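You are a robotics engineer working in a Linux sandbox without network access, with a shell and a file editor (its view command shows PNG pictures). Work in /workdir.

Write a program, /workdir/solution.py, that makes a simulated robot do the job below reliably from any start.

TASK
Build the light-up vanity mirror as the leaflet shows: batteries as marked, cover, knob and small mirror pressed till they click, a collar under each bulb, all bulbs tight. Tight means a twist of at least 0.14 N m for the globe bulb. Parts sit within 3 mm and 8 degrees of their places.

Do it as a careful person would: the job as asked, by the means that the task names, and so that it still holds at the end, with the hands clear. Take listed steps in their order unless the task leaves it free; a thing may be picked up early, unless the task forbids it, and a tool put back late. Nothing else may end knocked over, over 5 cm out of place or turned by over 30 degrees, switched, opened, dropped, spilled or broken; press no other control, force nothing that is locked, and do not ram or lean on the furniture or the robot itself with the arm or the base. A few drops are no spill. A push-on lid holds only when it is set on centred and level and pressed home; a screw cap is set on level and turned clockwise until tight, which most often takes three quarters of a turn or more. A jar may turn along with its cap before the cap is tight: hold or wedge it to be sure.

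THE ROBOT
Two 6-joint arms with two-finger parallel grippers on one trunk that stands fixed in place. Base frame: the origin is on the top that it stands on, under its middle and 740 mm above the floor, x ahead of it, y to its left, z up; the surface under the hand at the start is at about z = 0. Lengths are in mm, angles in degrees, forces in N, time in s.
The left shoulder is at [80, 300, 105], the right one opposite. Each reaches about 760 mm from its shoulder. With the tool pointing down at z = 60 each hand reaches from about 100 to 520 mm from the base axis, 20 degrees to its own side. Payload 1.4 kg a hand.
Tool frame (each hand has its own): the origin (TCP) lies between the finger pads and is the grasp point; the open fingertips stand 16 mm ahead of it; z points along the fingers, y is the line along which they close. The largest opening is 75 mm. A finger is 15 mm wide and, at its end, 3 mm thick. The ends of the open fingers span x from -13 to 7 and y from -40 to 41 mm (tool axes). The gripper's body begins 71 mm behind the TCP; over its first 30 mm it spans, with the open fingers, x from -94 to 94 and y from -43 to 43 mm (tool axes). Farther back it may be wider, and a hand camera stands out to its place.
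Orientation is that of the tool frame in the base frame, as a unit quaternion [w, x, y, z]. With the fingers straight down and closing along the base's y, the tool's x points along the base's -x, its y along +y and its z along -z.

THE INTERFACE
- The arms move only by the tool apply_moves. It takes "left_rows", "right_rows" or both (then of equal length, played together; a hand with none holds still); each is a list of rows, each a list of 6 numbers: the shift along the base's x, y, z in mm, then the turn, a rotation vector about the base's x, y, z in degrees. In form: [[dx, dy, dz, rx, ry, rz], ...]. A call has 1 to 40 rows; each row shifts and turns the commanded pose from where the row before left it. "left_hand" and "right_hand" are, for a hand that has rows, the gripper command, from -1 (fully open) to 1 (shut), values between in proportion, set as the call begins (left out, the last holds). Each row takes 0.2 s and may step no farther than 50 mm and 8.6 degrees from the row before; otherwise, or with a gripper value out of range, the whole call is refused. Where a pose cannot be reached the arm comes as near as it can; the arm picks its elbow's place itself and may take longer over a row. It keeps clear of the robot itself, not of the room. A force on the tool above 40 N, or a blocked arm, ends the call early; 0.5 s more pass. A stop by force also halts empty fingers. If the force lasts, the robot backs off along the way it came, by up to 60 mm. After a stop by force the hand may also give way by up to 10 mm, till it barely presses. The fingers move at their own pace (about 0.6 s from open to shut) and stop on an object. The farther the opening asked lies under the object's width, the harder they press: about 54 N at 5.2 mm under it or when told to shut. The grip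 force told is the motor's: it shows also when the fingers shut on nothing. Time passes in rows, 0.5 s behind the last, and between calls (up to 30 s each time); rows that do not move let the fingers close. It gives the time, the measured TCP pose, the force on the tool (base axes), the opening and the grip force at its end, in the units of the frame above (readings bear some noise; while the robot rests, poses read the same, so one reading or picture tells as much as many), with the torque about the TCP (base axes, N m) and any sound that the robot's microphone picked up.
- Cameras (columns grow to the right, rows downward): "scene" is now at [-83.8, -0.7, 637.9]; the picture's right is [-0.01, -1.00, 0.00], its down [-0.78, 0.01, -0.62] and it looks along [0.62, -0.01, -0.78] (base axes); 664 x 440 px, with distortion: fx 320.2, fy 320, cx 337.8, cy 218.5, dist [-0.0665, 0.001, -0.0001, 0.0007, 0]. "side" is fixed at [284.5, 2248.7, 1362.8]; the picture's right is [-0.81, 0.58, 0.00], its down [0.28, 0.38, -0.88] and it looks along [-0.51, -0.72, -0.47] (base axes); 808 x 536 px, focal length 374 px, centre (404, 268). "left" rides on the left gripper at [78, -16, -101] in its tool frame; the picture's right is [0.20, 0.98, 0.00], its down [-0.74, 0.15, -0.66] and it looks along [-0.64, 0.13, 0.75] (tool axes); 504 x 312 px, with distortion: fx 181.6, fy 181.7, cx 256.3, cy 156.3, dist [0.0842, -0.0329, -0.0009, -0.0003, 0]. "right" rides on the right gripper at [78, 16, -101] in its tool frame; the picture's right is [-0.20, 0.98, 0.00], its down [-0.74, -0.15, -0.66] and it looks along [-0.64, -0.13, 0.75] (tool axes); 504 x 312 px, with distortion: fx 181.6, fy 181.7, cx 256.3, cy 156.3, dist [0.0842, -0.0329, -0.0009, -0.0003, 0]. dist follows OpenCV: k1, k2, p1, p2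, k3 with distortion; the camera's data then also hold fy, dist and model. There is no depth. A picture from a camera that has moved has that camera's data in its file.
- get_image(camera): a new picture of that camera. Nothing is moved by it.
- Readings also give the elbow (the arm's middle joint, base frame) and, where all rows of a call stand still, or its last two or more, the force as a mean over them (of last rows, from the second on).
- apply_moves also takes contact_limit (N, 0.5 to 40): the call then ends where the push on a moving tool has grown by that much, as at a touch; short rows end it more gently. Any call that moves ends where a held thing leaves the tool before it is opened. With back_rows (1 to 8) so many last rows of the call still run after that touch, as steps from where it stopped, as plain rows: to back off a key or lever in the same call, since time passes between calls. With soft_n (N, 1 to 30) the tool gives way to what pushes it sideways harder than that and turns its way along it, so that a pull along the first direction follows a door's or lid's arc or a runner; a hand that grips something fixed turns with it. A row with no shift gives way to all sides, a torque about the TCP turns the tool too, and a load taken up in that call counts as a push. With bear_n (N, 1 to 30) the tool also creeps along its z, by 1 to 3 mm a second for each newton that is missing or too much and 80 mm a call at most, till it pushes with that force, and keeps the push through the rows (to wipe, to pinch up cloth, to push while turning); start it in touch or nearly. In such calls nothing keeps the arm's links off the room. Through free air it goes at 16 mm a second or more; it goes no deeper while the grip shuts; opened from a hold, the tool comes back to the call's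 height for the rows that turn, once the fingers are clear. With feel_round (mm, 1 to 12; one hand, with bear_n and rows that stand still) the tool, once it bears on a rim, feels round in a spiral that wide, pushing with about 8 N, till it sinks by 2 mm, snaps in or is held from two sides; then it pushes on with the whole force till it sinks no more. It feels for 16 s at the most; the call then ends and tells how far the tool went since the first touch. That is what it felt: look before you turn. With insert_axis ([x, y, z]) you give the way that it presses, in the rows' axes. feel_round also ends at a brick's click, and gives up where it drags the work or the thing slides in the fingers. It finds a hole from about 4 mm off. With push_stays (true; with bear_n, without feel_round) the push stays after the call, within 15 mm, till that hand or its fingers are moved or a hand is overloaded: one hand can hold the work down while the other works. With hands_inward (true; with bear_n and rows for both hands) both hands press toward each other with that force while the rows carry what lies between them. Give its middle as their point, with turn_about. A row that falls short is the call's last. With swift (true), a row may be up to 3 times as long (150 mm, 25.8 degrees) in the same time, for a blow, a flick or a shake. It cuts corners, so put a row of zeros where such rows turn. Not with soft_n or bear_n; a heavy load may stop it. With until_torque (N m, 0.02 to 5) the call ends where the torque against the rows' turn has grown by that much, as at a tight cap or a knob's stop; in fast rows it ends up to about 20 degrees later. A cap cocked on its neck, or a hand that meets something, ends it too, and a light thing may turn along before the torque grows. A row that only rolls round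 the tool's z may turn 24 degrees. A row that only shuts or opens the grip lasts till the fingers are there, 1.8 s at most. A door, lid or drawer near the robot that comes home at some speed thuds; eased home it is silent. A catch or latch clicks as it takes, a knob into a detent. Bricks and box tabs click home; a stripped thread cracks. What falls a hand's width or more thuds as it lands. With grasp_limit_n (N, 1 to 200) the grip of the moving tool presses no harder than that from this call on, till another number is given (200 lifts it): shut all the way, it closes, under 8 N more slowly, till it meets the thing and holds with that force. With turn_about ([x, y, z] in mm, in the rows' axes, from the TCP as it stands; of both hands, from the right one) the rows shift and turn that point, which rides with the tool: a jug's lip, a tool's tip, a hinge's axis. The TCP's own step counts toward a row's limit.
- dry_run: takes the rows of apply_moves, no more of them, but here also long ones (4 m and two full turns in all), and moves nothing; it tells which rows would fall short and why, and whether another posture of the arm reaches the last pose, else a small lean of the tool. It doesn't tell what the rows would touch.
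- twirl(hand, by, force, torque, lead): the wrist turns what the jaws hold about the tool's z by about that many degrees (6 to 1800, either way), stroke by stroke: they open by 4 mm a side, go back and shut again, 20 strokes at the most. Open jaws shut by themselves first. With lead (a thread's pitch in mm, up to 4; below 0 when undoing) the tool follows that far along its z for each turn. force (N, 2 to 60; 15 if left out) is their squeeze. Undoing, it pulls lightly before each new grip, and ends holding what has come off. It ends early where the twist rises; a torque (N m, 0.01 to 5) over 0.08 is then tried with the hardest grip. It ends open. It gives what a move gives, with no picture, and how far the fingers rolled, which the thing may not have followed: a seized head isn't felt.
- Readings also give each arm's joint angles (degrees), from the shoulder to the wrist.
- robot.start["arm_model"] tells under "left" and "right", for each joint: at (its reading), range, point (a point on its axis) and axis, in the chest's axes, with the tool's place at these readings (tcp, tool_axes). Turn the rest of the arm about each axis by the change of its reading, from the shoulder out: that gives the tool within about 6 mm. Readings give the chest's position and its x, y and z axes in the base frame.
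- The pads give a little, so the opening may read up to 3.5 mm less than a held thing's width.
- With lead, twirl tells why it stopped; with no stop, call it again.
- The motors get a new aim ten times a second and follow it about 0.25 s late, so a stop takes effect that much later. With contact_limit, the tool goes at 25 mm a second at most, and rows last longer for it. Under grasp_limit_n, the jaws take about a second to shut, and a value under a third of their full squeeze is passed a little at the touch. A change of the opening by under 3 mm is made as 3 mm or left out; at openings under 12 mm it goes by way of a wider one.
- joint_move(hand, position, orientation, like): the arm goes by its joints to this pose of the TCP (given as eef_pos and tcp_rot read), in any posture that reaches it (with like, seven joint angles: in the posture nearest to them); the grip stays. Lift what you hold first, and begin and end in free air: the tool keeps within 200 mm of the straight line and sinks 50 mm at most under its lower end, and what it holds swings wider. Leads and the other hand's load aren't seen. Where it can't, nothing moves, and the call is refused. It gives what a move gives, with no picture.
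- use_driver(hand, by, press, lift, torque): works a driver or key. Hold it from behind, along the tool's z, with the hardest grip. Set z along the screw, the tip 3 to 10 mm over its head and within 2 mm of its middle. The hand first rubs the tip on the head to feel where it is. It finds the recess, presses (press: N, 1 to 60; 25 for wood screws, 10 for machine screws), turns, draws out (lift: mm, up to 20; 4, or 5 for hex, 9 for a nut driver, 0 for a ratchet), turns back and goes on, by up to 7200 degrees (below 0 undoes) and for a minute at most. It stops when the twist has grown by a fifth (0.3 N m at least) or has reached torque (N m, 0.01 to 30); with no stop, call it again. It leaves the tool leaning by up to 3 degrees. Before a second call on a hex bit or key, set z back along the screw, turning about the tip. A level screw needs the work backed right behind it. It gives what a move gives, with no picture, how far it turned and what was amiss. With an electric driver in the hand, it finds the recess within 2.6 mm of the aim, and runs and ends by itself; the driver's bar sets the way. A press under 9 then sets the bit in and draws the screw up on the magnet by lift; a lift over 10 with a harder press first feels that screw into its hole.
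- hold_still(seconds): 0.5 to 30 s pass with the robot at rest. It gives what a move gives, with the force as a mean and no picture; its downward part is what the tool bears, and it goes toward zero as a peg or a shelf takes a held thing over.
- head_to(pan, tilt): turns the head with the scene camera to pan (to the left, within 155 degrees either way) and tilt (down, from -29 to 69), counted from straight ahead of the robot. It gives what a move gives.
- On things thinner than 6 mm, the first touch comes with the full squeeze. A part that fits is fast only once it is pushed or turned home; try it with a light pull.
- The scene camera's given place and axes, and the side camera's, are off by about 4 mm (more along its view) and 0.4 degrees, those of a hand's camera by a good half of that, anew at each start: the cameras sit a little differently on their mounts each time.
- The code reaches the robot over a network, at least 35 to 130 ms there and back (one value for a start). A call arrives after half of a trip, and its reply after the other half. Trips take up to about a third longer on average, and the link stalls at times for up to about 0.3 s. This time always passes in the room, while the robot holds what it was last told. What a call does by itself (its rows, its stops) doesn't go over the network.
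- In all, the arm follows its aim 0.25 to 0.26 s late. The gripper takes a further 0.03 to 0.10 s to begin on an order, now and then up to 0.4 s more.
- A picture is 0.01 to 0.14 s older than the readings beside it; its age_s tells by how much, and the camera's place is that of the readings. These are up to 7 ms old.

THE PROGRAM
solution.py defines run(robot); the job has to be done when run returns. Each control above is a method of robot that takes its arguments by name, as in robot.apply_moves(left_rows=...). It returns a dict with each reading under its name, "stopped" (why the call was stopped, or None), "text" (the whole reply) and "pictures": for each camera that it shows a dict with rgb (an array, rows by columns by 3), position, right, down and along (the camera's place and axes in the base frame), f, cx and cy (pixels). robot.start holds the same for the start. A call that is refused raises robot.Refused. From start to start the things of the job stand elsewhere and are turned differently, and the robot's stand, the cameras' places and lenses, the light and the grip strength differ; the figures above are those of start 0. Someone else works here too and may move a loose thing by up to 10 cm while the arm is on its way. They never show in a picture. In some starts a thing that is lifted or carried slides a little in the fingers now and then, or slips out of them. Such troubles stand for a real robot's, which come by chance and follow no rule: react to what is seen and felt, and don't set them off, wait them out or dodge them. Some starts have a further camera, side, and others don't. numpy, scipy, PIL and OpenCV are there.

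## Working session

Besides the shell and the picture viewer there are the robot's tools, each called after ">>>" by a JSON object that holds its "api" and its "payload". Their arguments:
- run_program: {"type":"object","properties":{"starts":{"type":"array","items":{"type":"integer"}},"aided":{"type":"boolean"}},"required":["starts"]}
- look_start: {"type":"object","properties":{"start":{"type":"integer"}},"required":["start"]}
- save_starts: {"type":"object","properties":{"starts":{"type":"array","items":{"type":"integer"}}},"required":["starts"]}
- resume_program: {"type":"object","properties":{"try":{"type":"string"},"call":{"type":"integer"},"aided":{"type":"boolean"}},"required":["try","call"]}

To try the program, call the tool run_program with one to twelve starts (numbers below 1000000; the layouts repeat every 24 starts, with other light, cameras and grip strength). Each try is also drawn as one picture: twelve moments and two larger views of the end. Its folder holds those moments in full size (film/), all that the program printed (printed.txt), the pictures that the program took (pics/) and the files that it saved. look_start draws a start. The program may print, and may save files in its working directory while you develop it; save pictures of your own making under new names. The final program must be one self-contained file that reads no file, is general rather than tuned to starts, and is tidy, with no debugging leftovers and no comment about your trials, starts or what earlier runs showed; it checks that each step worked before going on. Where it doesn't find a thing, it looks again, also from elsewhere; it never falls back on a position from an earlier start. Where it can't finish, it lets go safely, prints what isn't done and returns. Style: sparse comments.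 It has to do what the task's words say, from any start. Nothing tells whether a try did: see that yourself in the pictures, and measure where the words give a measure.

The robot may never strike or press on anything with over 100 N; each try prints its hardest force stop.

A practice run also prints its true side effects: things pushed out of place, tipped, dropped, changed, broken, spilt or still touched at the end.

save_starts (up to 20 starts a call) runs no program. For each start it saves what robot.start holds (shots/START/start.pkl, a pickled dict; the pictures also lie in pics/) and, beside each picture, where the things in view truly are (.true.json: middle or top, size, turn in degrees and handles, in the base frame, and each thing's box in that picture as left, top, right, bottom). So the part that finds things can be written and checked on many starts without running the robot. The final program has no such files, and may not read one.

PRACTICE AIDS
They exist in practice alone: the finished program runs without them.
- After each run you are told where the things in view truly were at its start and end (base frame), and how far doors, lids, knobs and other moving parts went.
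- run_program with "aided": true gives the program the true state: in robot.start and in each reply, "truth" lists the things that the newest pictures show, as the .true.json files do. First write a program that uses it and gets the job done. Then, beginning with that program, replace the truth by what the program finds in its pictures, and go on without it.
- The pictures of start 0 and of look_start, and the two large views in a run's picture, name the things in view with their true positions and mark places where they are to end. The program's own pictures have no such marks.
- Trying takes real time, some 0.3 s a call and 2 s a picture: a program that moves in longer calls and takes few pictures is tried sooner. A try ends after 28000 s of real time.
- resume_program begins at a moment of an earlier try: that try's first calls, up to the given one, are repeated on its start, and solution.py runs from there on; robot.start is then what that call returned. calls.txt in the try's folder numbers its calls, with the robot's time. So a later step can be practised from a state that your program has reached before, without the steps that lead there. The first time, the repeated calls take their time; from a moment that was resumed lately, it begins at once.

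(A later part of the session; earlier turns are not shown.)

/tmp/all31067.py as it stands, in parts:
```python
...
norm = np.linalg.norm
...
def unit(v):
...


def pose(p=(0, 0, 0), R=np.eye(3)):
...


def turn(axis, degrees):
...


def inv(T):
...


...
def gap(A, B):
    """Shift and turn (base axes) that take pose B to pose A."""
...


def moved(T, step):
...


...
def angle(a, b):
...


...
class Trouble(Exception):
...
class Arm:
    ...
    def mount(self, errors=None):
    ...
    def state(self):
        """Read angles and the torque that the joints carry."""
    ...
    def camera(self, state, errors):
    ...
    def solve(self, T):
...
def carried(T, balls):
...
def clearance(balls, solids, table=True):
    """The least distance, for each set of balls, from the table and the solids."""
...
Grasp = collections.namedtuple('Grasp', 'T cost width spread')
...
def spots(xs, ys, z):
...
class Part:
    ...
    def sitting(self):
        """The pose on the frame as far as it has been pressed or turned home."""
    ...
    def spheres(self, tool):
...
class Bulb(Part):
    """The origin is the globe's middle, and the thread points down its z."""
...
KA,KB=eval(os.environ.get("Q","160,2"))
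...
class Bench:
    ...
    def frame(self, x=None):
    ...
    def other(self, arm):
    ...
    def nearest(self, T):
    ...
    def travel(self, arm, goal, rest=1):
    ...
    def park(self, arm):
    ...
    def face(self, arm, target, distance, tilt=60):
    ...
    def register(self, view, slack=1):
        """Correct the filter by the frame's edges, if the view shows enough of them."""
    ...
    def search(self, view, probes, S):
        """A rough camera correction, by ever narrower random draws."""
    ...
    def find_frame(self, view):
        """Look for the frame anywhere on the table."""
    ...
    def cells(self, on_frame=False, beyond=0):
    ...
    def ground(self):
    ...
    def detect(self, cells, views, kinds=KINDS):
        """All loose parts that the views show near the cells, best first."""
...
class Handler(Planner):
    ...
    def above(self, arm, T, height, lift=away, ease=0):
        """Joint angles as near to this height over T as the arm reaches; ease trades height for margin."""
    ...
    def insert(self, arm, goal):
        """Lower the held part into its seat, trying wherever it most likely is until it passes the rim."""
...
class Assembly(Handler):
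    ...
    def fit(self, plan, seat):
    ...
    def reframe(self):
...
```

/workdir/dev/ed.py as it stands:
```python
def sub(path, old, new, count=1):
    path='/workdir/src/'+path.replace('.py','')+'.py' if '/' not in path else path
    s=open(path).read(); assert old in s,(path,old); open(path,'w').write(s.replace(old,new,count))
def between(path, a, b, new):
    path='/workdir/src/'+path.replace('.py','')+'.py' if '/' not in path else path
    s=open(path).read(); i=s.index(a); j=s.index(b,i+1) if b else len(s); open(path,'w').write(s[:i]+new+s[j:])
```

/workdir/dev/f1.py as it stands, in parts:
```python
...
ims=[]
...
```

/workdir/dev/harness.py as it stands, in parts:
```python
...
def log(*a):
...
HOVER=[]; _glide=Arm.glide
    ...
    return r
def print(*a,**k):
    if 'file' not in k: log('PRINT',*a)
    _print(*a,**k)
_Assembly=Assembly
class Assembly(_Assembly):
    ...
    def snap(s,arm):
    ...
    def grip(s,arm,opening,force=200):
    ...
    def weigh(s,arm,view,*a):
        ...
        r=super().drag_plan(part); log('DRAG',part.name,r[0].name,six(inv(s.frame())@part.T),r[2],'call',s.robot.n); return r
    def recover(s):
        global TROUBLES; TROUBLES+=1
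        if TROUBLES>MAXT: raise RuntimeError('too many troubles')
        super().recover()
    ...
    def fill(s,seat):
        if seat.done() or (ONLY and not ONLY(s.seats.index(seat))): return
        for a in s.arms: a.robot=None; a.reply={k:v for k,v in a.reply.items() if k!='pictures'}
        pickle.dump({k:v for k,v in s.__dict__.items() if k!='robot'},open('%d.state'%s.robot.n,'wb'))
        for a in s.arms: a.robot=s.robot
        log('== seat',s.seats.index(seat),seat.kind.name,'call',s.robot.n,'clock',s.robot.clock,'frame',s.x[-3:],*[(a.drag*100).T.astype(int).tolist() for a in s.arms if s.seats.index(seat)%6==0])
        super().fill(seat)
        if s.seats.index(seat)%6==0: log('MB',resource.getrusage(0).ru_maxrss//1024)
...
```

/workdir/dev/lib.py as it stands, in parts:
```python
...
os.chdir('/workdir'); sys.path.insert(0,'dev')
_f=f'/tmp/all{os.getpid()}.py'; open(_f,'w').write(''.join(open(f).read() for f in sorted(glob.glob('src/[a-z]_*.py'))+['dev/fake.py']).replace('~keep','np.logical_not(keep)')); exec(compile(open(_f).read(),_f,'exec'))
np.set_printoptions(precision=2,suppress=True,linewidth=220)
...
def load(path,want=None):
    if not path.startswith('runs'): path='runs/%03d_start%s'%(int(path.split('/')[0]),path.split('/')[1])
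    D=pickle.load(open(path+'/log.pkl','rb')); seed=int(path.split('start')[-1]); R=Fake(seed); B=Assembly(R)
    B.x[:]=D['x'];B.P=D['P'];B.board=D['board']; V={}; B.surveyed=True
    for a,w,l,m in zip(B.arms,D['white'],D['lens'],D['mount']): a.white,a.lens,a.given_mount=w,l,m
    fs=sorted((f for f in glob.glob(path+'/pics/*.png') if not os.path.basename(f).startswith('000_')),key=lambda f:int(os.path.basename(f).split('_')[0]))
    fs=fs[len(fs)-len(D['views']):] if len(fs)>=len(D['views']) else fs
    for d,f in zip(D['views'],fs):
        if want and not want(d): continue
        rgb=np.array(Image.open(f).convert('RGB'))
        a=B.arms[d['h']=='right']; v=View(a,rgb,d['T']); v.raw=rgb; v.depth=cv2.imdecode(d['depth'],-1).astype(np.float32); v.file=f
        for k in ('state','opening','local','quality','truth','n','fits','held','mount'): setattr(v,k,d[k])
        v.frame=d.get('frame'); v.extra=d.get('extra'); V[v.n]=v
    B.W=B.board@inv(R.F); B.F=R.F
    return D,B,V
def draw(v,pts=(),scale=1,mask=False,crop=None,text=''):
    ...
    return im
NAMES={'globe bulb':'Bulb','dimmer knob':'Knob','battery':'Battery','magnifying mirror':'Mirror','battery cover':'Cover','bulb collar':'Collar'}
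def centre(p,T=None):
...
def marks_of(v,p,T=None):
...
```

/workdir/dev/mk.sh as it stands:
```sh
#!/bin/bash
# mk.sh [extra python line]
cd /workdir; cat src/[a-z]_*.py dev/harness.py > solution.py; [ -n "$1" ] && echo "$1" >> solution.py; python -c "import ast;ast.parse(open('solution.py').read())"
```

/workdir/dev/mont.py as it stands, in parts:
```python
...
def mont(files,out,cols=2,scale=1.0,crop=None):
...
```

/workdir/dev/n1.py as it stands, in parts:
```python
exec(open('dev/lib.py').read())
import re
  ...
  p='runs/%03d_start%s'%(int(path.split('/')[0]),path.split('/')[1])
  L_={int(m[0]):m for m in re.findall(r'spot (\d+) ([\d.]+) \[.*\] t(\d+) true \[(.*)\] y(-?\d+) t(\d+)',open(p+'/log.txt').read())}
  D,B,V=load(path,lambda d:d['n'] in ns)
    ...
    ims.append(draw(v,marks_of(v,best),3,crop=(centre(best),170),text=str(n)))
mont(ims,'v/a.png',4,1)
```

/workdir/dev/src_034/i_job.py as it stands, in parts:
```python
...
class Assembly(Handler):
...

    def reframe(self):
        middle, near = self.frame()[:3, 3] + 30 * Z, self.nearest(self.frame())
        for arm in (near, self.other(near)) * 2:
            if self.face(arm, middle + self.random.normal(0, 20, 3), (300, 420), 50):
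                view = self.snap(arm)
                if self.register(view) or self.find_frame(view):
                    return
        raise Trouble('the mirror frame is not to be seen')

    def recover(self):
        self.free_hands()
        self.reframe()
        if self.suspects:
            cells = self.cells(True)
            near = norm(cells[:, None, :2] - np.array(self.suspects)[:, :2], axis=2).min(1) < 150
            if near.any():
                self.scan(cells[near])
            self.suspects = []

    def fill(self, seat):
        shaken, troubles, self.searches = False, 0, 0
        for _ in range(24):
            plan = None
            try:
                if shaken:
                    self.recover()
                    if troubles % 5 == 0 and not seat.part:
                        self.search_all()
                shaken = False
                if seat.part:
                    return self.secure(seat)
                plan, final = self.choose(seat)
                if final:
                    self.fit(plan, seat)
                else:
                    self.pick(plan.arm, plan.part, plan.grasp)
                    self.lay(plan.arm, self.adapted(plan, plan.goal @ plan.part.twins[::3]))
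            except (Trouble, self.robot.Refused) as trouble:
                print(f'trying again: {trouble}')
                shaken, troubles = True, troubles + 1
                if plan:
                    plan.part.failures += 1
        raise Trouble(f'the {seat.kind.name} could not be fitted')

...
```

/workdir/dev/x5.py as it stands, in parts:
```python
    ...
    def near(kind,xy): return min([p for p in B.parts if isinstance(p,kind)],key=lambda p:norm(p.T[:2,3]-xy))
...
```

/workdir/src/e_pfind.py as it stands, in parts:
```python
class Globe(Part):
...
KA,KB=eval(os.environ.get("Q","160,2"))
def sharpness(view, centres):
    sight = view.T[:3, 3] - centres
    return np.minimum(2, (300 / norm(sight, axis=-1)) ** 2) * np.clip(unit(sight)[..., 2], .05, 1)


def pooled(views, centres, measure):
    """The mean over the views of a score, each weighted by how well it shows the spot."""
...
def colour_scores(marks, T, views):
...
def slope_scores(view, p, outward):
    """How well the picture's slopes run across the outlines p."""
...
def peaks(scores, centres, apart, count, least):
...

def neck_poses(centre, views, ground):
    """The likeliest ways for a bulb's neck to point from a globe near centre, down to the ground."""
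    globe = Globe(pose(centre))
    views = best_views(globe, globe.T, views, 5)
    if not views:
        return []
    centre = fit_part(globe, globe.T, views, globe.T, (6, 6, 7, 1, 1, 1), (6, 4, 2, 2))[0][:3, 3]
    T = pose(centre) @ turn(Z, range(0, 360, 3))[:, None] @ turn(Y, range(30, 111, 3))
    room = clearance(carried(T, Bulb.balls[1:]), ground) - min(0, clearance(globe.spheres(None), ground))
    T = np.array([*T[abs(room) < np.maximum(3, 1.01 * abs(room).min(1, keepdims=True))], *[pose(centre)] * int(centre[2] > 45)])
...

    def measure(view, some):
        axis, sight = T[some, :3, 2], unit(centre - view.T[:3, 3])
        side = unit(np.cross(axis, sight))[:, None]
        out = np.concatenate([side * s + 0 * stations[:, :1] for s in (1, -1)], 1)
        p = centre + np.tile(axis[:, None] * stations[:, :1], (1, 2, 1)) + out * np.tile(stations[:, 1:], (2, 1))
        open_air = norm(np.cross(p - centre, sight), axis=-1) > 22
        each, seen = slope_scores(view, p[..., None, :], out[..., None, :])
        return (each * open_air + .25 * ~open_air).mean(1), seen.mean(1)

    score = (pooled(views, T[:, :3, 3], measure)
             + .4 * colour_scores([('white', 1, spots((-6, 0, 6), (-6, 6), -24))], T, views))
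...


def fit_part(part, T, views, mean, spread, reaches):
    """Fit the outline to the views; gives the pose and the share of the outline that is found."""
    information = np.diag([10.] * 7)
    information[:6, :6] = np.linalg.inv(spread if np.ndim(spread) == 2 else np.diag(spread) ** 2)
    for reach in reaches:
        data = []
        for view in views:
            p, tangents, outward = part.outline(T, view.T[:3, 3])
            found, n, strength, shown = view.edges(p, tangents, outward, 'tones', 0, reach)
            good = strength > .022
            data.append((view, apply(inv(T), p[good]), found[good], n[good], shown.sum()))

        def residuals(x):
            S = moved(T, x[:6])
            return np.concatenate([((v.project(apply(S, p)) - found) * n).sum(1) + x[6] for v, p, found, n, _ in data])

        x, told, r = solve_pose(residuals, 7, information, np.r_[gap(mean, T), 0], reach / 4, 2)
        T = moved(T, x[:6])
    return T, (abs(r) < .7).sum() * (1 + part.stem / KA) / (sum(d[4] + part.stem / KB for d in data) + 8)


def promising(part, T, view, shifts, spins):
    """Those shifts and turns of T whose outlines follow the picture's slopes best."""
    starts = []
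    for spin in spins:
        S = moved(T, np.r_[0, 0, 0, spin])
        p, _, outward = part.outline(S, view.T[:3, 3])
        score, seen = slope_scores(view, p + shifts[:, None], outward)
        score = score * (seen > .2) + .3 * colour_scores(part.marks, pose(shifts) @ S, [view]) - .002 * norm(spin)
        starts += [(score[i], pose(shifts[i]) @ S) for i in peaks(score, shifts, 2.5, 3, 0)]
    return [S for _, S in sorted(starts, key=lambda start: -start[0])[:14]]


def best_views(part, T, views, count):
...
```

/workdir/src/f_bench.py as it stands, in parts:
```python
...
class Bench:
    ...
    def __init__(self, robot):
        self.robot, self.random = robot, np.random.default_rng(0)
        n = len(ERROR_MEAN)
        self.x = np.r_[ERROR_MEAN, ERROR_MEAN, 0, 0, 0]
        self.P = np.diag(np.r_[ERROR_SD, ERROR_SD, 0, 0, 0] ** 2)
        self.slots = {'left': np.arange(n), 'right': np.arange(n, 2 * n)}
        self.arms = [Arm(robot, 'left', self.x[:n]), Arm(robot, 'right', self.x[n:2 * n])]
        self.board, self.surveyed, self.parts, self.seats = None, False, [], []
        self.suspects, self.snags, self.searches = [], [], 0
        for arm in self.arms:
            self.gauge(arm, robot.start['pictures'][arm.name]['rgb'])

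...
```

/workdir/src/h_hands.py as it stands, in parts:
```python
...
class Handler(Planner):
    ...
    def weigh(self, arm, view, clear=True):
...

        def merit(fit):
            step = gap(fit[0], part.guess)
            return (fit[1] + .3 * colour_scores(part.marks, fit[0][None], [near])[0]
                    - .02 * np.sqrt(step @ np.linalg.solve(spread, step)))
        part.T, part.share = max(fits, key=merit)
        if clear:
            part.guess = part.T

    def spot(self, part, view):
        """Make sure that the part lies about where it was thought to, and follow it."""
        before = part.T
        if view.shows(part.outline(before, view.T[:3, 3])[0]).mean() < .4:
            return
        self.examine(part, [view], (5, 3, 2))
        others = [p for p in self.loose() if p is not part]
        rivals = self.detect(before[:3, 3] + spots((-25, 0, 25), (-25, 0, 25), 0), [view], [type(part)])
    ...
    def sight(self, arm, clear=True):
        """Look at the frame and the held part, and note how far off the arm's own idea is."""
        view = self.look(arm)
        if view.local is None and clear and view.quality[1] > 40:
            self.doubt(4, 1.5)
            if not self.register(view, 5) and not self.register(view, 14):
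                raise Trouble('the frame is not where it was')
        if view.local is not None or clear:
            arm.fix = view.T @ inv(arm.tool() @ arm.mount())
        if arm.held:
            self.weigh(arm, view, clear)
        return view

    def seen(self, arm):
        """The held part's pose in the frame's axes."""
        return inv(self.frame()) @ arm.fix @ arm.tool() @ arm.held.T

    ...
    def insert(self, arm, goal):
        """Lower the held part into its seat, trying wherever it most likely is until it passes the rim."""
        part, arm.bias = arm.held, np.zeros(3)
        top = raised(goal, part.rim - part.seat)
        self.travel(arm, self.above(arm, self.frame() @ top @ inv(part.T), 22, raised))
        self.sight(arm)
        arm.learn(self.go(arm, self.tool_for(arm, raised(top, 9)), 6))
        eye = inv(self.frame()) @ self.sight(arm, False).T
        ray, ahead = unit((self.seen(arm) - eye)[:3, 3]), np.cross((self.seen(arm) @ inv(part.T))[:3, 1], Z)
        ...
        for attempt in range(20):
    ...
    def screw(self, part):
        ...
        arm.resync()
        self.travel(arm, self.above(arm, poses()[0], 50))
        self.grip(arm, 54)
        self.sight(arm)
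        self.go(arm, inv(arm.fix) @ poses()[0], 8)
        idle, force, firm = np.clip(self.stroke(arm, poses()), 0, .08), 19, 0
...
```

```bash
cd /workdir; python - <<'E'
exec(open('/workdir/dev/ed.py').read())
sub('e_pfind','(1 + part.stem / KA) / (sum(d[4] + part.stem / KB for d in data) + 8)','(1 + part.stem / 80) / (sum(d[4] + part.stem for d in data) + 8)')
between('e_pfind','KA,KB=','def sharpness','')
between('e_pfind','def neck_poses','def fit_part','''def neck_scores(view, T):
    """How well the picture shows the two sides of a bulb's neck, for poses with the same globe."""
    stations = np.array([(z, 13.2) for z in (-17, -20, -23, -26)] + [(z, 6.5) for z in (-32, -36, -40)])
    centre, axis = T[0, :3, 3], T[:, :3, 2]
    sight = unit(centre - view.T[:3, 3])
    side = unit(np.cross(axis, sight))[:, None]
    out = np.concatenate([side * s + 0 * stations[:, :1] for s in (1, -1)], 1)
    p = centre + np.tile(axis[:, None] * stations[:, :1], (1, 2, 1)) + out * np.tile(stations[:, 1:], (2, 1))
    open_air = norm(np.cross(p - centre, sight), axis=-1) > 22
    each, seen = slope_scores(view, p[..., None, :], out[..., None, :])
    return (each * open_air + .25 * ~open_air).mean(1), seen.mean(1)


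def neck_poses(centre, views, ground):
    """The likeliest poses of a bulb with its globe near centre and its neck on the ground."""
    globe = Globe(pose(centre))
    views = best_views(globe, globe.T, views, 5)
    if not views:
        return []
    globe.T = pose(fit_part(globe, globe.T, views, globe.T, (6, 6, 7, 1, 1, 1), (6, 4, 2, 2))[0][:3, 3])
    T = globe.T @ turn(Z, range(0, 360, 3))[:, None] @ turn(Y, range(30, 111, 3))
    miss = abs(clearance(carried(T, Bulb.balls[1:]), ground) - min(0, clearance(globe.spheres(None), ground)))
    T = np.array([*T[miss <= np.maximum(3, miss.min(1, keepdims=True))], *[globe.T] * int(centre[2] > 45)])
    score = (pooled(views, T[:, :3, 3], lambda view, some: neck_scores(view, T[some]))
             + .4 * colour_scores([('white', 1, spots((-6, 0, 6), (-6, 6), -24))], T, views))
    return T[peaks(score, T[:, :3, 2], .5, 4, score.max() - .3)]


''')
E
cat > dev/w1.py <<'E'
import sys
exec(open('dev/lib.py').read().replace("src/[a-z]",sys.argv[1]+"/[a-z]"))
D,B,V=load('34/20',lambda d:d['n'] in (1033,))
v=V[1033]; near=copy.copy(v); near.T=v.mount
print(colour_scores(Bulb.marks,(v.mount@v.fits[0][1])[None],[near]))
E
python dev/w1.py src; grep -l "weigh" dev/*.py
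```

```text
[0.]
dev/b11.py
dev/b8.py
dev/c3.py
dev/c5.py
dev/harness.py
dev/t5.py
dev/y1.py
```

```bash
cd /workdir; python - <<'E'
exec(open('/workdir/dev/ed.py').read())
sub('e_pfind','score = score * (seen > .2) + .3 * colour_scores(part.marks, pose(shifts) @ S, [view]) - .002 * norm(spin)','score = score * (seen > .2) - .002 * norm(spin)')
sub('h_hands','''
        def merit(fit):
            step = gap(fit[0], part.guess)
            return (fit[1] + .3 * colour_scores(part.marks, fit[0][None], [near])[0]
                    - .02 * np.sqrt(step @ np.linalg.solve(spread, step)))
        part.T, part.share = max(fits, key=merit)
        if clear:
            part.guess = part.T
''','''
        def merit(fit):
            step = gap(fit[0], part.guess)
            return fit[1] - .02 * np.sqrt(step @ np.linalg.solve(spread, step))
        part.T, share = max(fits, key=merit)
        if clear and part.stem and share < .5:
            T = part.T @ turn(Z, range(0, 360, 4))[:, None] @ turn(Y, range(8, 180, 4))
            T = T.reshape(-1, 4, 4)
            score, seen = neck_scores(near, T)
            fits = [fit_part(part, S, [near], S, (1, 1, 1, 4, 4, 4), (4, 3, 2))
                    for S in T[peaks(score * seen, T[:, :3, 2], .3, 4, .2)]]
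            part.T = max([(part.T, max(share + .15, .55)), *fits], key=lambda fit: fit[1])[0]
        if clear:
            part.guess = part.T
''')
E
grep -n "\.share" src/*.py dev/harness.py | cut -c1-150
cat > dev/w1.py <<'E'
import sys
exec(open('dev/lib.py').read().replace("src/[a-z]",sys.argv[1]+"/[a-z]"))
import re
rng=np.random.default_rng(0); res=[]
for path in ['34/7','34/11','34/18','34/20','30/13','29/17']:
    p='runs/%03d_start%s'%(int(path.split('/')[0]),path.split('/')[1]); txt=open(p+'/log.txt').read()
    ns=[int(m) for m in re.findall(r'weigh (\d+)',txt)]; ns+=[n+2 for n in ns]+[n+3 for n in ns]
    D,B,V=load(path,lambda d:d['n'] in ns and d['held']=='bulb' and d['fits'] and d['fits'][0][0]=='Bulb'); out=[]
    for n,v in V.items():
        arm=v.arm; arm.read=v.state[0]; arm.command=arm.read.copy(); arm.opening=39
        T=arm.mount()@v.fits[0][1]; r=[]
        for k in (0,1):
            part=Bulb(T@turn(Z,rng.uniform(0,360))@turn(Y,k*rng.uniform(20,50))); part.guess=part.T; part.grasp=Grasp(0,0,40,60); arm.held=part
            B.weigh(arm,v); r.append(angle(part.T[:3,2],T[:3,2]))
        res.append(r+[v.fits[0][2]])
        if max(r)>6: out.append('%d s%.2f %.0f %.0f'%(n,v.fits[0][2],*r))
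    print(path,len(V),' | '.join(out))
A=np.array(res); print((A[:,:2]<6).mean(0),len(A),np.percentile(A[:,2],[5,25,50]))
E
python dev/w1.py src
```

```text
dev/harness.py:74:        super().weigh(arm,view,*a); p=arm.held; view.fits.insert(0,(type(p).__name__,inv(arm.mount())@p.T,p.share))
34/7 24 452 s0.67 0 21 | 454 s0.62 0 40 | 527 s0.60 2 19 | 529 s0.44 4 24 | 606 s0.52 2 33 | 608 s0.56 1 40 | 699 s0.76 2 30 | 701 s0.49 0 31 | 719 s0.64 1 38 | 821 s0.54 1 28 | 823 s0.62 0 25 | 841 s0.60 2 35 | 940 s0.73 0 16 | 979 s0.73 0 7 | 1013 s0.60 1 34 | 1015 s0.54 1 29 | 1032 s0.59 2 43 | 1034 s0.48 1 48 | 1052 s0.55 1 48
34/11 21 582 s0.70 0 51 | 584 s0.59 1 51 | 684 s0.70 1 60 | 686 s0.54 0 22 | 763 s0.56 1 36 | 765 s0.58 0 22 | 941 s0.52 0 37 | 943 s0.56 1 33 | 1044 s0.53 1 47 | 1046 s0.50 0 25 | 1196 s0.53 1 46 | 1244 s0.37 7 8 | 1246 s0.49 3 37
34/18 20 572 s0.72 0 47 | 657 s0.66 1 34 | 736 s0.62 0 27 | 864 s0.47 0 32 | 866 s0.59 0 45 | 884 s0.67 1 26 | 988 s0.60 1 35 | 1147 s0.72 2 7 | 1149 s0.68 1 30 | 1167 s0.64 4 42
34/20 26 457 s0.69 0 20 | 535 s0.55 0 46 | 537 s0.44 1 52 | 555 s0.68 0 36 | 641 s0.72 0 24 | 658 s0.67 1 43 | 660 s0.58 1 42 | 733 s0.58 0 42 | 735 s0.53 1 44 | 752 s0.66 0 45 | 754 s0.63 1 27 | 1033 s0.25 24 23 | 1035 s0.34 22 37 | 1222 s0.39 1 39 | 1225 s0.43 126 127 | 1254 s0.49 1 25 | 1256 s0.57 0 31 | 1274 s0.66 1 25
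30/13 22 479 s0.75 0 30 | 481 s0.71 1 38 | 578 s0.70 0 34 | 656 s0.38 6 7 | 658 s0.46 9 22 | 676 s0.59 3 23 | 751 s0.62 1 45 | 753 s0.60 0 41 | 769 s0.72 1 41 | 771 s0.56 3 23 | 852 s0.57 1 18 | 854 s0.55 0 43 | 982 s0.56 0 41 | 984 s0.56 0 36 | 1002 s0.69 0 48
29/17 24 694 s0.65 3 39 | 696 s0.61 1 46 | 906 s0.74 1 32 | 908 s0.70 0 28 | 923 s0.69 1 57 | 998 s0.67 2 9 | 1000 s0.64 1 48 | 1069 s0.85 8 8 | 1071 s0.50 4 49 | 1179 s0.78 3 7 | 1194 s0.43 13 25 | 1196 s0.48 13 43 | 1359 s0.71 2 44
[0.93 0.36] 137 [0.44 0.56 0.67]
```

```bash
cd /workdir; cat > dev/w2.py <<'E'
exec(open('dev/lib.py').read())
import re
rng=np.random.default_rng(0); res=[]
for path in ['34/7','34/11','34/18','34/20','30/13','29/17']:
    p='runs/%03d_start%s'%(int(path.split('/')[0]),path.split('/')[1]); txt=open(p+'/log.txt').read()
    ns=[int(m) for m in re.findall(r'weigh (\d+)',txt)]; ns+=[n+2 for n in ns]+[n+3 for n in ns]
    D,B,V=load(path,lambda d:d['n'] in ns and d['held']=='bulb' and d['fits'] and d['fits'][0][0]=='Bulb'); out=[]
    for n,v in V.items():
        if path=='34/20' and n in (1033,1035,1222,1225): continue
        arm=v.arm; near=copy.copy(v); near.T=arm.mount()
        T=arm.mount()@v.fits[0][1]
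        for k in (0,1):
            W=moved(T@turn(Z,rng.uniform(0,360))@turn(Y,k*rng.uniform(20,50)),np.r_[rng.normal(0,1,3),0,0,0]); part=Bulb(W)
            W,s0=fit_part(part,W,[near],W,(2,1.3,3,2,2.5,2),(4,3,2,2))
            H=(W@turn(Z,range(0,360,4))[:,None]@turn(Y,range(8,180,4))).reshape(-1,4,4)
            score,seen=neck_scores(near,H)
            fits=[fit_part(part,S,[near],S,(1,1,1,4,4,4),(4,3,2)) for S in H[peaks(score*seen,H[:,:3,2],.3,6,.1)]]
            b=max(fits,key=lambda f:f[1]); res.append((k,s0,b[1],angle(b[0][:3,2],T[:3,2]),min(angle(f[0][:3,2],T[:3,2]) for f in fits)))
A=np.array(res); np.save('/tmp/w2',A)
for k in (0,1):
    a=A[A[:,0]==k]; print(k,'s0',np.percentile(a[:,1],[5,25,50,75,95]),'best',np.percentile(a[:,2],[5,25,50,75,95]),'right',(a[:,3]<10).mean(),(a[:,4]<10).mean())
    for m in (.05,.08,.12,.16): sw=a[:,2]>a[:,1]+m; print('  ',m,'switch',sw.mean(),'to wrong',(sw&(a[:,3]>10)).mean())
E
python dev/w2.py
```

```text
0 s0 [0.37 0.49 0.57 0.64 0.7 ] best [0.37 0.44 0.5  0.57 0.65] right 0.5939849624060151 0.7518796992481203
   0.05 switch 0.12030075187969924 to wrong 0.06015037593984962
   0.08 switch 0.05263157894736842 to wrong 0.03759398496240601
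   0.12 switch 0.03759398496240601 to wrong 0.03007518796992481
   0.16 switch 0.03759398496240601 to wrong 0.03007518796992481
1 s0 [0.19 0.24 0.29 0.36 0.43] best [0.35 0.45 0.54 0.62 0.68] right 0.631578947368421 0.7218045112781954
   0.05 switch 0.924812030075188 to wrong 0.3007518796992481
   0.08 switch 0.8571428571428571 to wrong 0.24060150375939848
   0.12 switch 0.7443609022556391 to wrong 0.15789473684210525
   0.16 switch 0.631578947368421 to wrong 0.11278195488721804
```

```bash
cd /workdir; python - <<'E'
s=open('dev/w2.py').read()
s=s.replace("            H=(W@turn","            W=pose(fit_part(Globe(W),W,[near],W,(2,1.3,3,1,1,1),(4,3,2))[0][:3,3],W[:3,:3])\n            H=(W@turn").replace("range(0,360,4))[:,None]@turn(Y,range(8,180,4))","range(0,360,4))[:,None]@turn(Y,range(4,180,3))")
s=s.replace("for m in (.05,.08,.12,.16): sw=a[:,2]>a[:,1]+m; print('  ',m,","for m,l in ((.08,0),(.12,0),(.1,.48),(.1,.52)): sw=a[:,2]>np.maximum(l,a[:,1]+m); print('  ',m,l,")
open('dev/w2.py','w').write(s)
E
python dev/w2.py
```

```text
0 s0 [0.37 0.49 0.57 0.64 0.7 ] best [0.38 0.47 0.56 0.62 0.68] right 0.6917293233082706 0.849624060150376
   0.08 0 switch 0.06766917293233082 to wrong 0.03759398496240601
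   0.12 0 switch 0.03759398496240601 to wrong 0.022556390977443608
   0.1 0.48 switch 0.03759398496240601 to wrong 0.022556390977443608
   0.1 0.52 switch 0.03759398496240601 to wrong 0.022556390977443608
1 s0 [0.19 0.24 0.29 0.36 0.43] best [0.38 0.46 0.54 0.64 0.69] right 0.6842105263157895 0.7518796992481203
   0.08 0 switch 0.8345864661654135 to wrong 0.16541353383458646
   0.12 0 switch 0.7443609022556391 to wrong 0.10526315789473684
   0.1 0.48 switch 0.6541353383458647 to wrong 0.06015037593984962
   0.1 0.52 switch 0.5639097744360902 to wrong 0.015037593984962405
```

```bash
cd /workdir; python - <<'E'
exec(open('/workdir/dev/ed.py').read())
between('h_hands','        part.T, share = max(fits, key=merit)','        if clear:\n            part.guess','''        part.T, share = max(fits, key=merit)
        if clear and part.stem and share < .45:
            fits = [fit_part(part, T, [near], T, (1, 1, 1, 4, 4, 4), (4, 3, 2)) for T in swivels(part.T, near)]
            part.T = max([(part.T, max(.5, share + .1)), *fits], key=lambda fit: fit[1])[0]
''')
sub('e_pfind','def fit_part','''def swivels(T, view):
    """The likeliest poses of a held bulb with its globe near that of T."""
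    T = pose(fit_part(Globe(T), T, [view], T, (2, 1.3, 3, 1, 1, 1), (4, 3, 2))[0][:3, 3], T[:3, :3])
    T = (T @ turn(Z, range(0, 360, 4))[:, None] @ turn(Y, range(4, 180, 3))).reshape(-1, 4, 4)
    return T[peaks(np.multiply(*neck_scores(view, T)), T[:, :3, 2], .3, 6, .1)]


def fit_part''')
s=open('dev/harness.py').read()
s=s.replace("view.fits.insert(0,(type(p).__name__,inv(arm.mount())@p.T,p.share))","near=copy.copy(view); near.T=arm.mount(); view.fits.insert(0,(type(p).__name__,inv(arm.mount())@p.T,_fit(p,p.T,[near],p.T,[.05]*6,(2,))[1]))")
open('dev/harness.py','w').write(s)
s=open('dev/w1.py').read()
s=s.replace("B.weigh(arm,v); r.append(angle(part.T[:3,2],T[:3,2]))","B.weigh(arm,v); r.append(angle(part.T[:3,2],T[:3,2]))\n            if not k and r[0]>9: v.T=arm.mount(); ims.append(draw(v,marks_of(v,part),3,crop=(centre(part),170),text=path+' '+str(n)))").replace("res=[]","res=[]; ims=[]").replace("if max(r)>6: out","if r[0]>6: out")+"mont(ims,'v/a.png',4,1)\n"
open('dev/w1.py','w').write(s)
E
python dev/w1.py src
```

```text
34/7 24 
34/11 21 1244 s0.37 9 8
34/18 20 
34/20 26 1033 s0.25 24 23 | 1225 s0.43 128 125
30/13 22 656 s0.38 7 7 | 658 s0.46 9 22
29/17 24 1069 s0.85 8 8 | 1194 s0.43 13 13 | 1196 s0.48 14 14
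[0.94 0.47] 137 [0.44 0.56 0.67]
```

View /workdir/v/a.png

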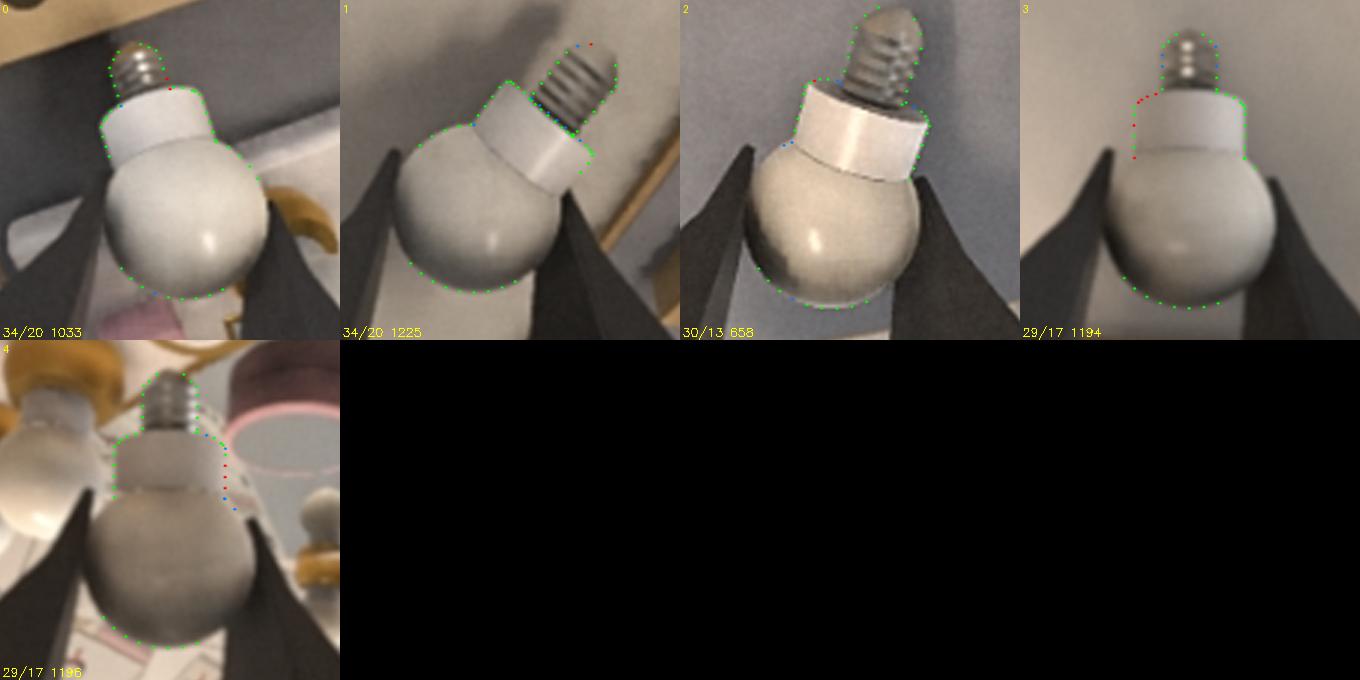

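```bash
cd /workdir; python - <<'E'
exec(open('/workdir/dev/ed.py').read())
sub('h_hands','share < .45:','share < .52:')
sub('h_hands','max(.5, share + .1)','max(.48, share + .08)')
E
grep -n -B3 -A3 "out of reach" runs/034_start*/log.txt | cut -c1-260 | sed 's/runs.034_//' ; sed -n '955,966p' runs/034_start7/calls.txt | cut -c1-300
```

```text
start18/log.txt-240-    go [ 24.  139.8  85.9 104.6   0.5] [3.4, 1.5, 4.9]
start18/log.txt-241-  sight 760 [ 23.7 138.9  73.7] lean 4.5 true [25, 137, 73] y-87 t0 | 11/33 0.48
start18/log.txt-242-  confirm 765 True 0.62 [-2.6  0.6 -1.3] 2.4 true [25, 137, 73] y-87 t0
start18/log.txt:243:   call 818 apply_moves {'left hand out of reach, approached as far as the arm can': "row 1 (row 1: the arm can't take that pose from this posture; short by 0.0 mm and 3.0 degrees)"}
start18/log.txt:244:PRINT trying again: the left arm was stopped: out of reach
start18/log.txt-245-  confirm 828 True 0.43 [-1.   0.1 -0.3] 0.0 true [25, 137, 65] y-87 t0
start18/log.txt-246-  screw True 1225 idle 0.05 32 32 true [25, 137, 65] y-87 t0
start18/log.txt-247-== seat 15 bulb call 843 clock 1598.0 frame [298.2 517.8  -0.5]
--
start18/log.txt-284-    go [-46.4 139.7  86.2 104.8   0.5] [2.1, 2.4, 3.4]
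start18/log.txt-285-  sight 1018 [-46.4 139.6  73.3] lean 5.2 true [-47, 136, 73] y-64 t0 | 17/42 0.51
start18/log.txt-286-  confirm 1023 True 0.54 [-1.6  0.3 -0.5] 2.3 true [-47, 136, 73] y-64 t0
start18/log.txt:287:   call 1076 apply_moves {'left hand out of reach, approached as far as the arm can': "row 1 (row 1: the arm can't take that pose from this posture; short by 0.0 mm and 3.0 degrees)"}
start18/log.txt:288:PRINT trying again: the left arm was stopped: out of reach
start18/log.txt-289-  resync left [-0.1  0.3 -1.   0.6  0.   0. ] lead [-0.1  0.8 -0.8  0.7  0.  -0.1] 0.8s
start18/log.txt-290-  confirm 1083 True 0.56 [ 0.  -0.1  0.1] 0.4 true [-47, 136, 65] y-63 t0
start18/log.txt-291-  screw True 1255 idle 0.02 33 32 true [-47, 136, 65] y-63 t0
start18/log.txt-292-== seat 17 bulb call 1098 clock 2169.1 frame [296.1 517.3  -0.3]
start18/log.txt-293-RELAY bulb left cost 72 spread 49 tilts 38 26 [ 106.1  343.9   28.7 -111.6   73.3] -> [  20.  -360.4   28. ] 9s call 1098
start18/log.txt-294-  spot 1102 0.76 [117.6 344.5  24.3] t63 true [115, 343, 25] y-5 t74
start18/log.txt:295:PRINT trying again: out of reach
start18/log.txt-296-PLAN bulb left cost 48 spread 50 tilts 41 40 [ 106.1  344.4   32.9 -127.8   62.6] -> [ -45. -138.   78.] 9s call 1108
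start18/log.txt-297-  resync left [ 0.2 -0.   0.1  0.4 -0.1  0.1] lead [ 0.3 -0.5  0.   0.8 -0.9  0.6] 9.8s
start18/log.txt-298-  spot 1112 0.85 [118.  344.4  24.8] t73 true [115, 343, 25] y-5 t74
--
start7/log.txt-259-    go [-44.4 138.5  86.7 -59.6   0.3] [2.6, 0.6, 4.7]
start7/log.txt-260-  sight 849 [-44.5 138.1  73.5] lean 3.3 true [-45, 138, 73] y115 t0 | 44/54 0.58
start7/log.txt-261-  confirm 854 True 0.57 [ 0.6 -0.7  0.3] 4.6 true [-44, 138, 73] y115 t0
start7/log.txt:262:   call 903 apply_moves {'left hand out of reach, approached as far as the arm can': "row 1 (row 1: the arm can't take that pose from this posture; short by 0.0 mm and 3.0 degrees)"}
start7/log.txt:263:PRINT trying again: the left arm was stopped: out of reach
start7/log.txt-264-  resync left [-0.9  1.8 -3.   0.4  0.1 -0.6] lead [-0.1  0.5 -0.6  0.5 -0.1 -0.2] 0.8s
start7/log.txt-265-  resync right [-0.6 -0.9  2.3 -1.1  0.4 -0.4] lead [-0.3 -0.8  0.9 -1.2  0.5 -0.3] 0.8s
start7/log.txt-266-  confirm 910 True 0.53 [-0.3 -0.2  0.3] 0.6 true [-45, 138, 65] y114 t0
--
start7/log.txt-276-  resync right [-0.2 -0.2  0.5 -0.3  0.2 -0.1] lead [-0.2 -0.6  0.5 -0.9  0.4 -0.2] 0.8s
start7/log.txt-277-SCAN 93 call 959 bul70(177,285,27)
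start7/log.txt-278-RELAY bulb left cost 44 spread 60 tilts 3 0 [176.9 284.5  28.   63.8  71.1] -> [-221.     0.3   20. ] 11s call 959
start7/log.txt:279:   call 962 apply_moves {'left hand out of reach, approached as far as the arm can': "row 1 (row 1: the arm can't take that pose from this posture; short by 0.0 mm and 3.0 degrees)"}
start7/log.txt:280:PRINT trying again: the left arm was stopped: out of reach
start7/log.txt-281-  resync left [ -0.2   3.8 -12.3   2.5  -0.   -0.1] lead [ 0.1  0.8 -0.3  3.7 -0.  -0.1] 0.9s
start7/log.txt-282-PLAN bulb left cost 49 spread 50 tilts 18 60 [176.9 284.9  28.   63.8  71.1] -> [ -45. -138.   78.] 10s call 968
start7/log.txt-283-  spot 972 0.71 [173.5 275.9  20.4] t70 true [172, 273, 25] y-127 t74
955 1900.1 s get_image
956 1902.1 s apply_moves
957 1902.1 s get_image
958 1904.6 s apply_moves
959 1904.6 s get_image
960 1916.6 s joint_move
961 1920.2 s apply_moves
962 1922.0 s apply_moves
963 1923.0 s apply_moves
964 1923.9 s apply_moves
965 1924.8 s joint_move
966 1925.6 s joint_move
```

```bash
cd /workdir; sed -n '890,906p' runs/034_start7/calls.txt | cut -c1-300; sed -n '810,820p' runs/034_start18/calls.txt; python - <<'E'
exec(open('dev/lib.py').read())
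for s,rng in ((7,(854,912)),(18,(765,830)),(18,(1023,1085))):
    D=pickle.load(open(f'runs/034_start{s}/log.pkl','rb'))
    for v in D['views']:
        if rng[0]<=v['n']<=rng[1]: print(s,v['n'],v['h'],v['state'][0].round(0))
E
```

```text
890 1756.4 s apply_moves
891 1756.5 s get_image
892 1762.3 s apply_moves
893 1764.3 s apply_moves
894 1769.8 s apply_moves
895 1770.8 s apply_moves
896 1774.6 s apply_moves
897 1776.3 s apply_moves
898 1779.3 s apply_moves
899 1780.4 s apply_moves
900 1782.8 s apply_moves
901 1784.3 s apply_moves
902 1787.0 s apply_moves
903 1788.8 s apply_moves
904 1789.9 s apply_moves
905 1792.1 s apply_moves
906 1792.9 s joint_move
810 1529.8 s apply_moves
811 1532.2 s apply_moves
812 1533.9 s apply_moves
813 1536.4 s apply_moves
814 1537.3 s apply_moves
815 1539.7 s apply_moves
816 1541.4 s apply_moves
817 1543.8 s apply_moves
818 1545.6 s apply_moves
819 1546.5 s apply_moves
820 1548.7 s apply_moves
7 854 left [ -7. -24.  35.  50. -33.  44.]
7 858 left [-13.   0.  11.  77.  -2. -54.]
7 861 left [-31.  -4.  26.  66.  -2.  83.]
7 866 left [-31.  -5.  27.  65.  -2.  83.]
7 871 left [-31.  -4.  27.  65.  -1.  83.]
7 876 left [-31.  -5.  27.  65.  -2.  83.]
7 881 left [-31.  -4.  27.  65.  -2.  83.]
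7 886 left [-31.  -4.  28.  64.  -2.  83.]
7 891 left [-31.  -4.  28.  64.  -2.  83.]
7 909 left [-50.  15. -26.  83.   7.  94.]
7 910 left [-50.  15. -26.  83.   7.  94.]
18 765 left [ 46.  16.   1.  40.  28. -37.]
18 769 left [ 49.  41. -40.  87.  25. -83.]
18 772 left [ 57.  38. -28.  76. -24.  73.]
18 777 left [ 57.  38. -28.  76. -24.  73.]
18 782 left [ 57.  38. -28.  76. -23.  73.]
18 787 left [ 57.  38. -29.  76. -24.  73.]
18 792 left [ 57.  38. -28.  76. -24.  73.]
18 797 left [ 57.  38. -28.  76. -24.  73.]
18 802 left [ 57.  38. -27.  75. -24.  73.]
18 824 left [  7. -13.  11.  75.  28. 106.]
18 825 left [  7. -13.  11.  75.  28. 106.]
18 828 left [  68.   22.  -25.   82.   -5. -108.]
18 1023 left [ 58.   2.  18.  29.  12. -14.]
18 1027 left [ 60.  31. -29.  87.  17. -83.]
18 1030 left [ 62.  30. -16.  74. -16.  74.]
18 1035 left [ 62.  30. -15.  74. -17.  74.]
18 1040 left [ 63.  30. -15.  74. -17.  74.]
18 1045 left [ 63.  30. -15.  73. -17.  74.]
18 1050 left [ 63.  30. -15.  73. -17.  74.]
18 1055 left [ 63.  29. -14.  72. -17.  74.]
18 1060 left [ 63.  29. -14.  72. -18.  74.]
18 1082 left [  67.  -10.    1.   82.  -19. -109.]
18 1083 left [  67.  -10.    1.   82.  -19. -109.]
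```

```bash
cd /workdir; python - <<'E'
exec(open('/workdir/dev/ed.py').read())
sub('h_hands','''            if not self.register(view, 5) and not self.register(view, 14):
                raise Trouble('the frame is not where it was')
''','''            if not self.register(view, 5):
                self.register(view, 14)
''')
sub('h_hands','''    def seen(self, arm):''','''    def reframe(self):
        middle, near = self.frame()[:3, 3] + 30 * Z, self.nearest(self.frame())
        for arm in (near, self.other(near)) * 2:
            if self.face(arm, middle + self.random.normal(0, 20, 3), (300, 420), 50):
                view = self.snap(arm)
                if self.register(view) or self.find_frame(view):
                    return
        raise Trouble('the mirror frame is not to be seen')

    def hover(self, arm, T, height, lift=away):
        """Go above a tool pose in the frame's axes; look from farther off if the frame can't be made out there."""
        for attempt in range(2):
            if attempt:
                self.reframe()
                self.park(self.other(arm))
            self.travel(arm, self.above(arm, self.frame() @ T, height, lift))
            view = self.sight(arm)
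            if view.local is not None or view.quality[1] <= 40:
                return

    def seen(self, arm):''')
between('i_job','    def reframe(self):','    def recover','')
sub('h_hands','''        self.travel(arm, self.above(arm, self.frame() @ top @ inv(part.T), 22, raised))
        self.sight(arm)
''','''        self.hover(arm, top @ inv(part.T), 22, raised)
''')
sub('h_hands','''        self.travel(arm, self.above(arm, poses()[0], 50))
        self.grip(arm, 54)
        self.sight(arm)
''','''        self.grip(arm, 54)
        self.hover(arm, part.sitting() @ G[0], 50)
''')
sub('i_job','''            except (Trouble, self.robot.Refused) as trouble:
                print(f'trying again: {trouble}')
                shaken''','''            except self.mishaps as trouble:
                print(f'trying again: {trouble}')
                shaken''')
sub('i_job','except (Trouble, self.robot.Refused) as trouble','except self.mishaps as trouble')
sub('f_bench','''        self.suspects, self.snags, self.searches = [], [], 0
''','''        self.suspects, self.snags, self.searches = [], [], 0
        self.mishaps = (Trouble, robot.Refused, ValueError, IndexError)
''')
sub('i_job','for _ in range(24):','for _ in range(32):')
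s=open('dev/harness.py').read()
s=s.replace("if k!='robot'},open","if k not in ('robot','mishaps')},open").replace("def print(*a,**k):\n    if 'file' not in k: log('PRINT',*a)","def print(*a,**k):\n    if 'file' not in k: log('PRINT',*a)\n    if isinstance(sys.exc_info()[1],(ValueError,IndexError)): log('BUG',traceback.format_exc())")
s=s.replace("    def recover(s):","    def hover(s,*a):\n        n=s.robot.n; super().hover(*a)\n        if s.robot.n-n>3: log('  HOVER again',n,s.robot.n)\n    def recover(s):")
open('dev/harness.py','w').write(s)
E
cat dev/t13.py | head -30; python dev/t13.py "[18,2]" 2>&1 | tail -8
```

```text
exec(open('dev/lib.py').read())
for s in eval(sys.argv[1]):
    R=Fake(s); B=Assembly(R); t=time.time()
    for a in B.arms: a.given_mount=R.A[a.name].given_mount
    for h,A in R.A.items(): A.errors[23:]=B.arms[h=='right'].errors[23:]
    B.persist(B.unfold); B.persist(B.prepare); print(s,B.x[-3:],R.pics,R.clock,time.time()-t,flush=True)
    n=R.pics; B.search_all(); print(R.pics-n); B.search_all(); print(R.pics-n,time.time()-t); B.persist(B.finish)
18 [296.87 521.01   0.31] 24 140.39999999999998 7.936920404434204
10
26 17.725401401519775
2 [ 340.06 -224.86    0.29] 26 146.59999999999997 8.376272916793823
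14
35 21.29361891746521
```

```bash
cd /workdir; cat > dev/n3.py <<'E'
import sys
exec(open('dev/lib.py').read().replace("src/[a-z]",sys.argv[1]+"/[a-z]"))
import re
FRT=np.array([(345,70),(295,220),(345,-230),(295,120),(345,20),(345,170),(345,120),(295,320),(295,520)])
for path in ['34/7','34/11','34/18','34/20','30/13','29/17','30/23']:
    p='runs/%03d_start%s'%(int(path.split('/')[0]),path.split('/')[1]); n=int(re.search(r'SCAN \d+ call (\d+)',open(p+'/log.txt').read())[1])
    D,B,V=load(path,lambda d:d['n']<=n); st=pickle.load(open(f'{p}/{n}.state','rb')); B.x[:]=st['x']; B.board=st['board']
    org=np.r_[FRT[norm(FRT-B.board[:2,3],axis=1).argmin()],0]; tr={}
    for v in V.values():
        v.T=v.arm.camera(v.state,v.arm.errors) if v.local is None else B.frame()@v.local
        for t in v.truth or []:
            if t['name']=='globe bulb': tr[tuple(np.round(np.array(t['centre'])/3))]=np.array(t['centre'])-org
    tr=np.array(list(tr.values())); t=time.time(); found=B.detect(B.cells(),list(V.values()),[Bulb])
    print(path,len(tr),' '.join('%.2f/%.0f'%(f.score,norm(tr-centre(f,inv(B.frame())@f.T),axis=1).min()) for f in found),'%.1fs'%(time.time()-t))
E
python dev/n3.py dev/src_034; python dev/n3.py src
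```

```text
34/7 6 0.69/1 0.68/1 0.65/2 0.63/2 0.58/0 0.56/6 0.31/76 4.9s
34/11 6 0.72/1 0.71/1 0.66/3 0.63/2 0.61/2 0.42/100 0.34/12 0.29/183 4.9s
34/18 6 0.74/1 0.71/1 0.64/2 0.63/1 0.63/14 0.56/2 0.33/125 0.20/80 4.5s
34/20 6 0.75/1 0.75/1 0.73/1 0.73/0 0.62/1 0.50/4 0.35/85 4.8s
30/13 6 0.82/0 0.80/1 0.68/1 0.64/0 0.61/1 0.53/3 0.28/187 4.4s
29/17 6 0.69/0 0.66/2 0.60/2 0.58/1 0.53/3 0.47/12 0.32/95 4.4s
30/23 6 0.74/2 0.73/2 0.66/2 0.62/2 0.60/3 0.46/2 0.38/87 0.30/127 5.6s
34/7 6 0.73/1 0.67/1 0.65/2 0.63/1 0.59/1 0.59/2 0.30/67 5.4s
34/11 6 0.70/1 0.65/1 0.60/2 0.60/2 0.59/2 0.41/3 0.34/101 0.28/181 6.0s
34/18 6 0.74/1 0.68/1 0.67/1 0.60/2 0.58/3 0.55/3 0.32/131 0.21/150 5.9s
34/20 6 0.77/1 0.70/1 0.69/0 0.58/2 0.53/3 0.43/6 0.28/87 5.9s
30/13 6 0.81/0 0.77/1 0.73/1 0.65/1 0.64/1 0.61/0 0.27/178 5.2s
29/17 6 0.73/2 0.63/2 0.60/2 0.57/5 0.52/3 0.49/7 0.35/98 5.3s
30/23 6 0.69/1 0.65/1 0.57/2 0.56/2 0.56/2 0.53/2 0.37/127 0.34/76 0.22/181 6.8s
```

```bash
cd /workdir; head -20 dev/fake.py; dev/mk.sh "MAXT=60"
```

```text
# kinematic stand-in for the robot with a crude renderer (development only)
import pickle, json, copy
FR={0:(345,70),3:(345,70),7:(345,70),10:(345,70),16:(345,70),19:(345,70),20:(345,70),21:(345,70),1:(295,220),8:(295,220),2:(345,-230),13:(345,-230),4:(295,120),12:(295,120),5:(345,20),6:(345,170),9:(345,170),11:(345,170),15:(345,170),22:(345,170),14:(345,120),17:(295,320),18:(295,520),23:(295,520)}
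class Refused(Exception): pass
class Fake:
    Refused=Refused
    def __init__(s,seed,err=1):
        s.start=pickle.load(open(f'/workdir/shots/{seed%24}/start.pkl','rb')); s.rng=np.random.default_rng(seed)
        s.F=pose((*FR[seed%24],0)); s.clock=0; s.calls=0; s.pics=0; s.polys=[]
        s.A={h:Arm(s,h,ERROR_MEAN+err*ERROR_SD*s.rng.normal(size=len(ERROR_SD))*.8) for h in ('left','right')}
    def reply(s,stopped=None):
        r=dict(stopped=stopped,text='',clock=s.clock)
        for h,A in s.A.items():
            T=A.foot@forward(A.read); q=A.read*A.signs+[0,0,90,0,90,0]
            r.update({h+'_eef_pos':T[:3,3].round(1),h+'_tcp_rot':np.roll(Rotation.from_matrix(T[:3,:3]).as_quat(),1).round(3),h+'_joint angles':np.insert(q,2,0).round(1),h+'_opening':A.opening,h+'_grasp_force':0,h+'_ft_force':[0,0,0],h+'_wrist_torque':[0,0,0]})
        return r
    def apply_moves(s,**k):
        s.calls+=1
        for h,A in s.A.items():
            rows=k.get(h+'_rows')
```

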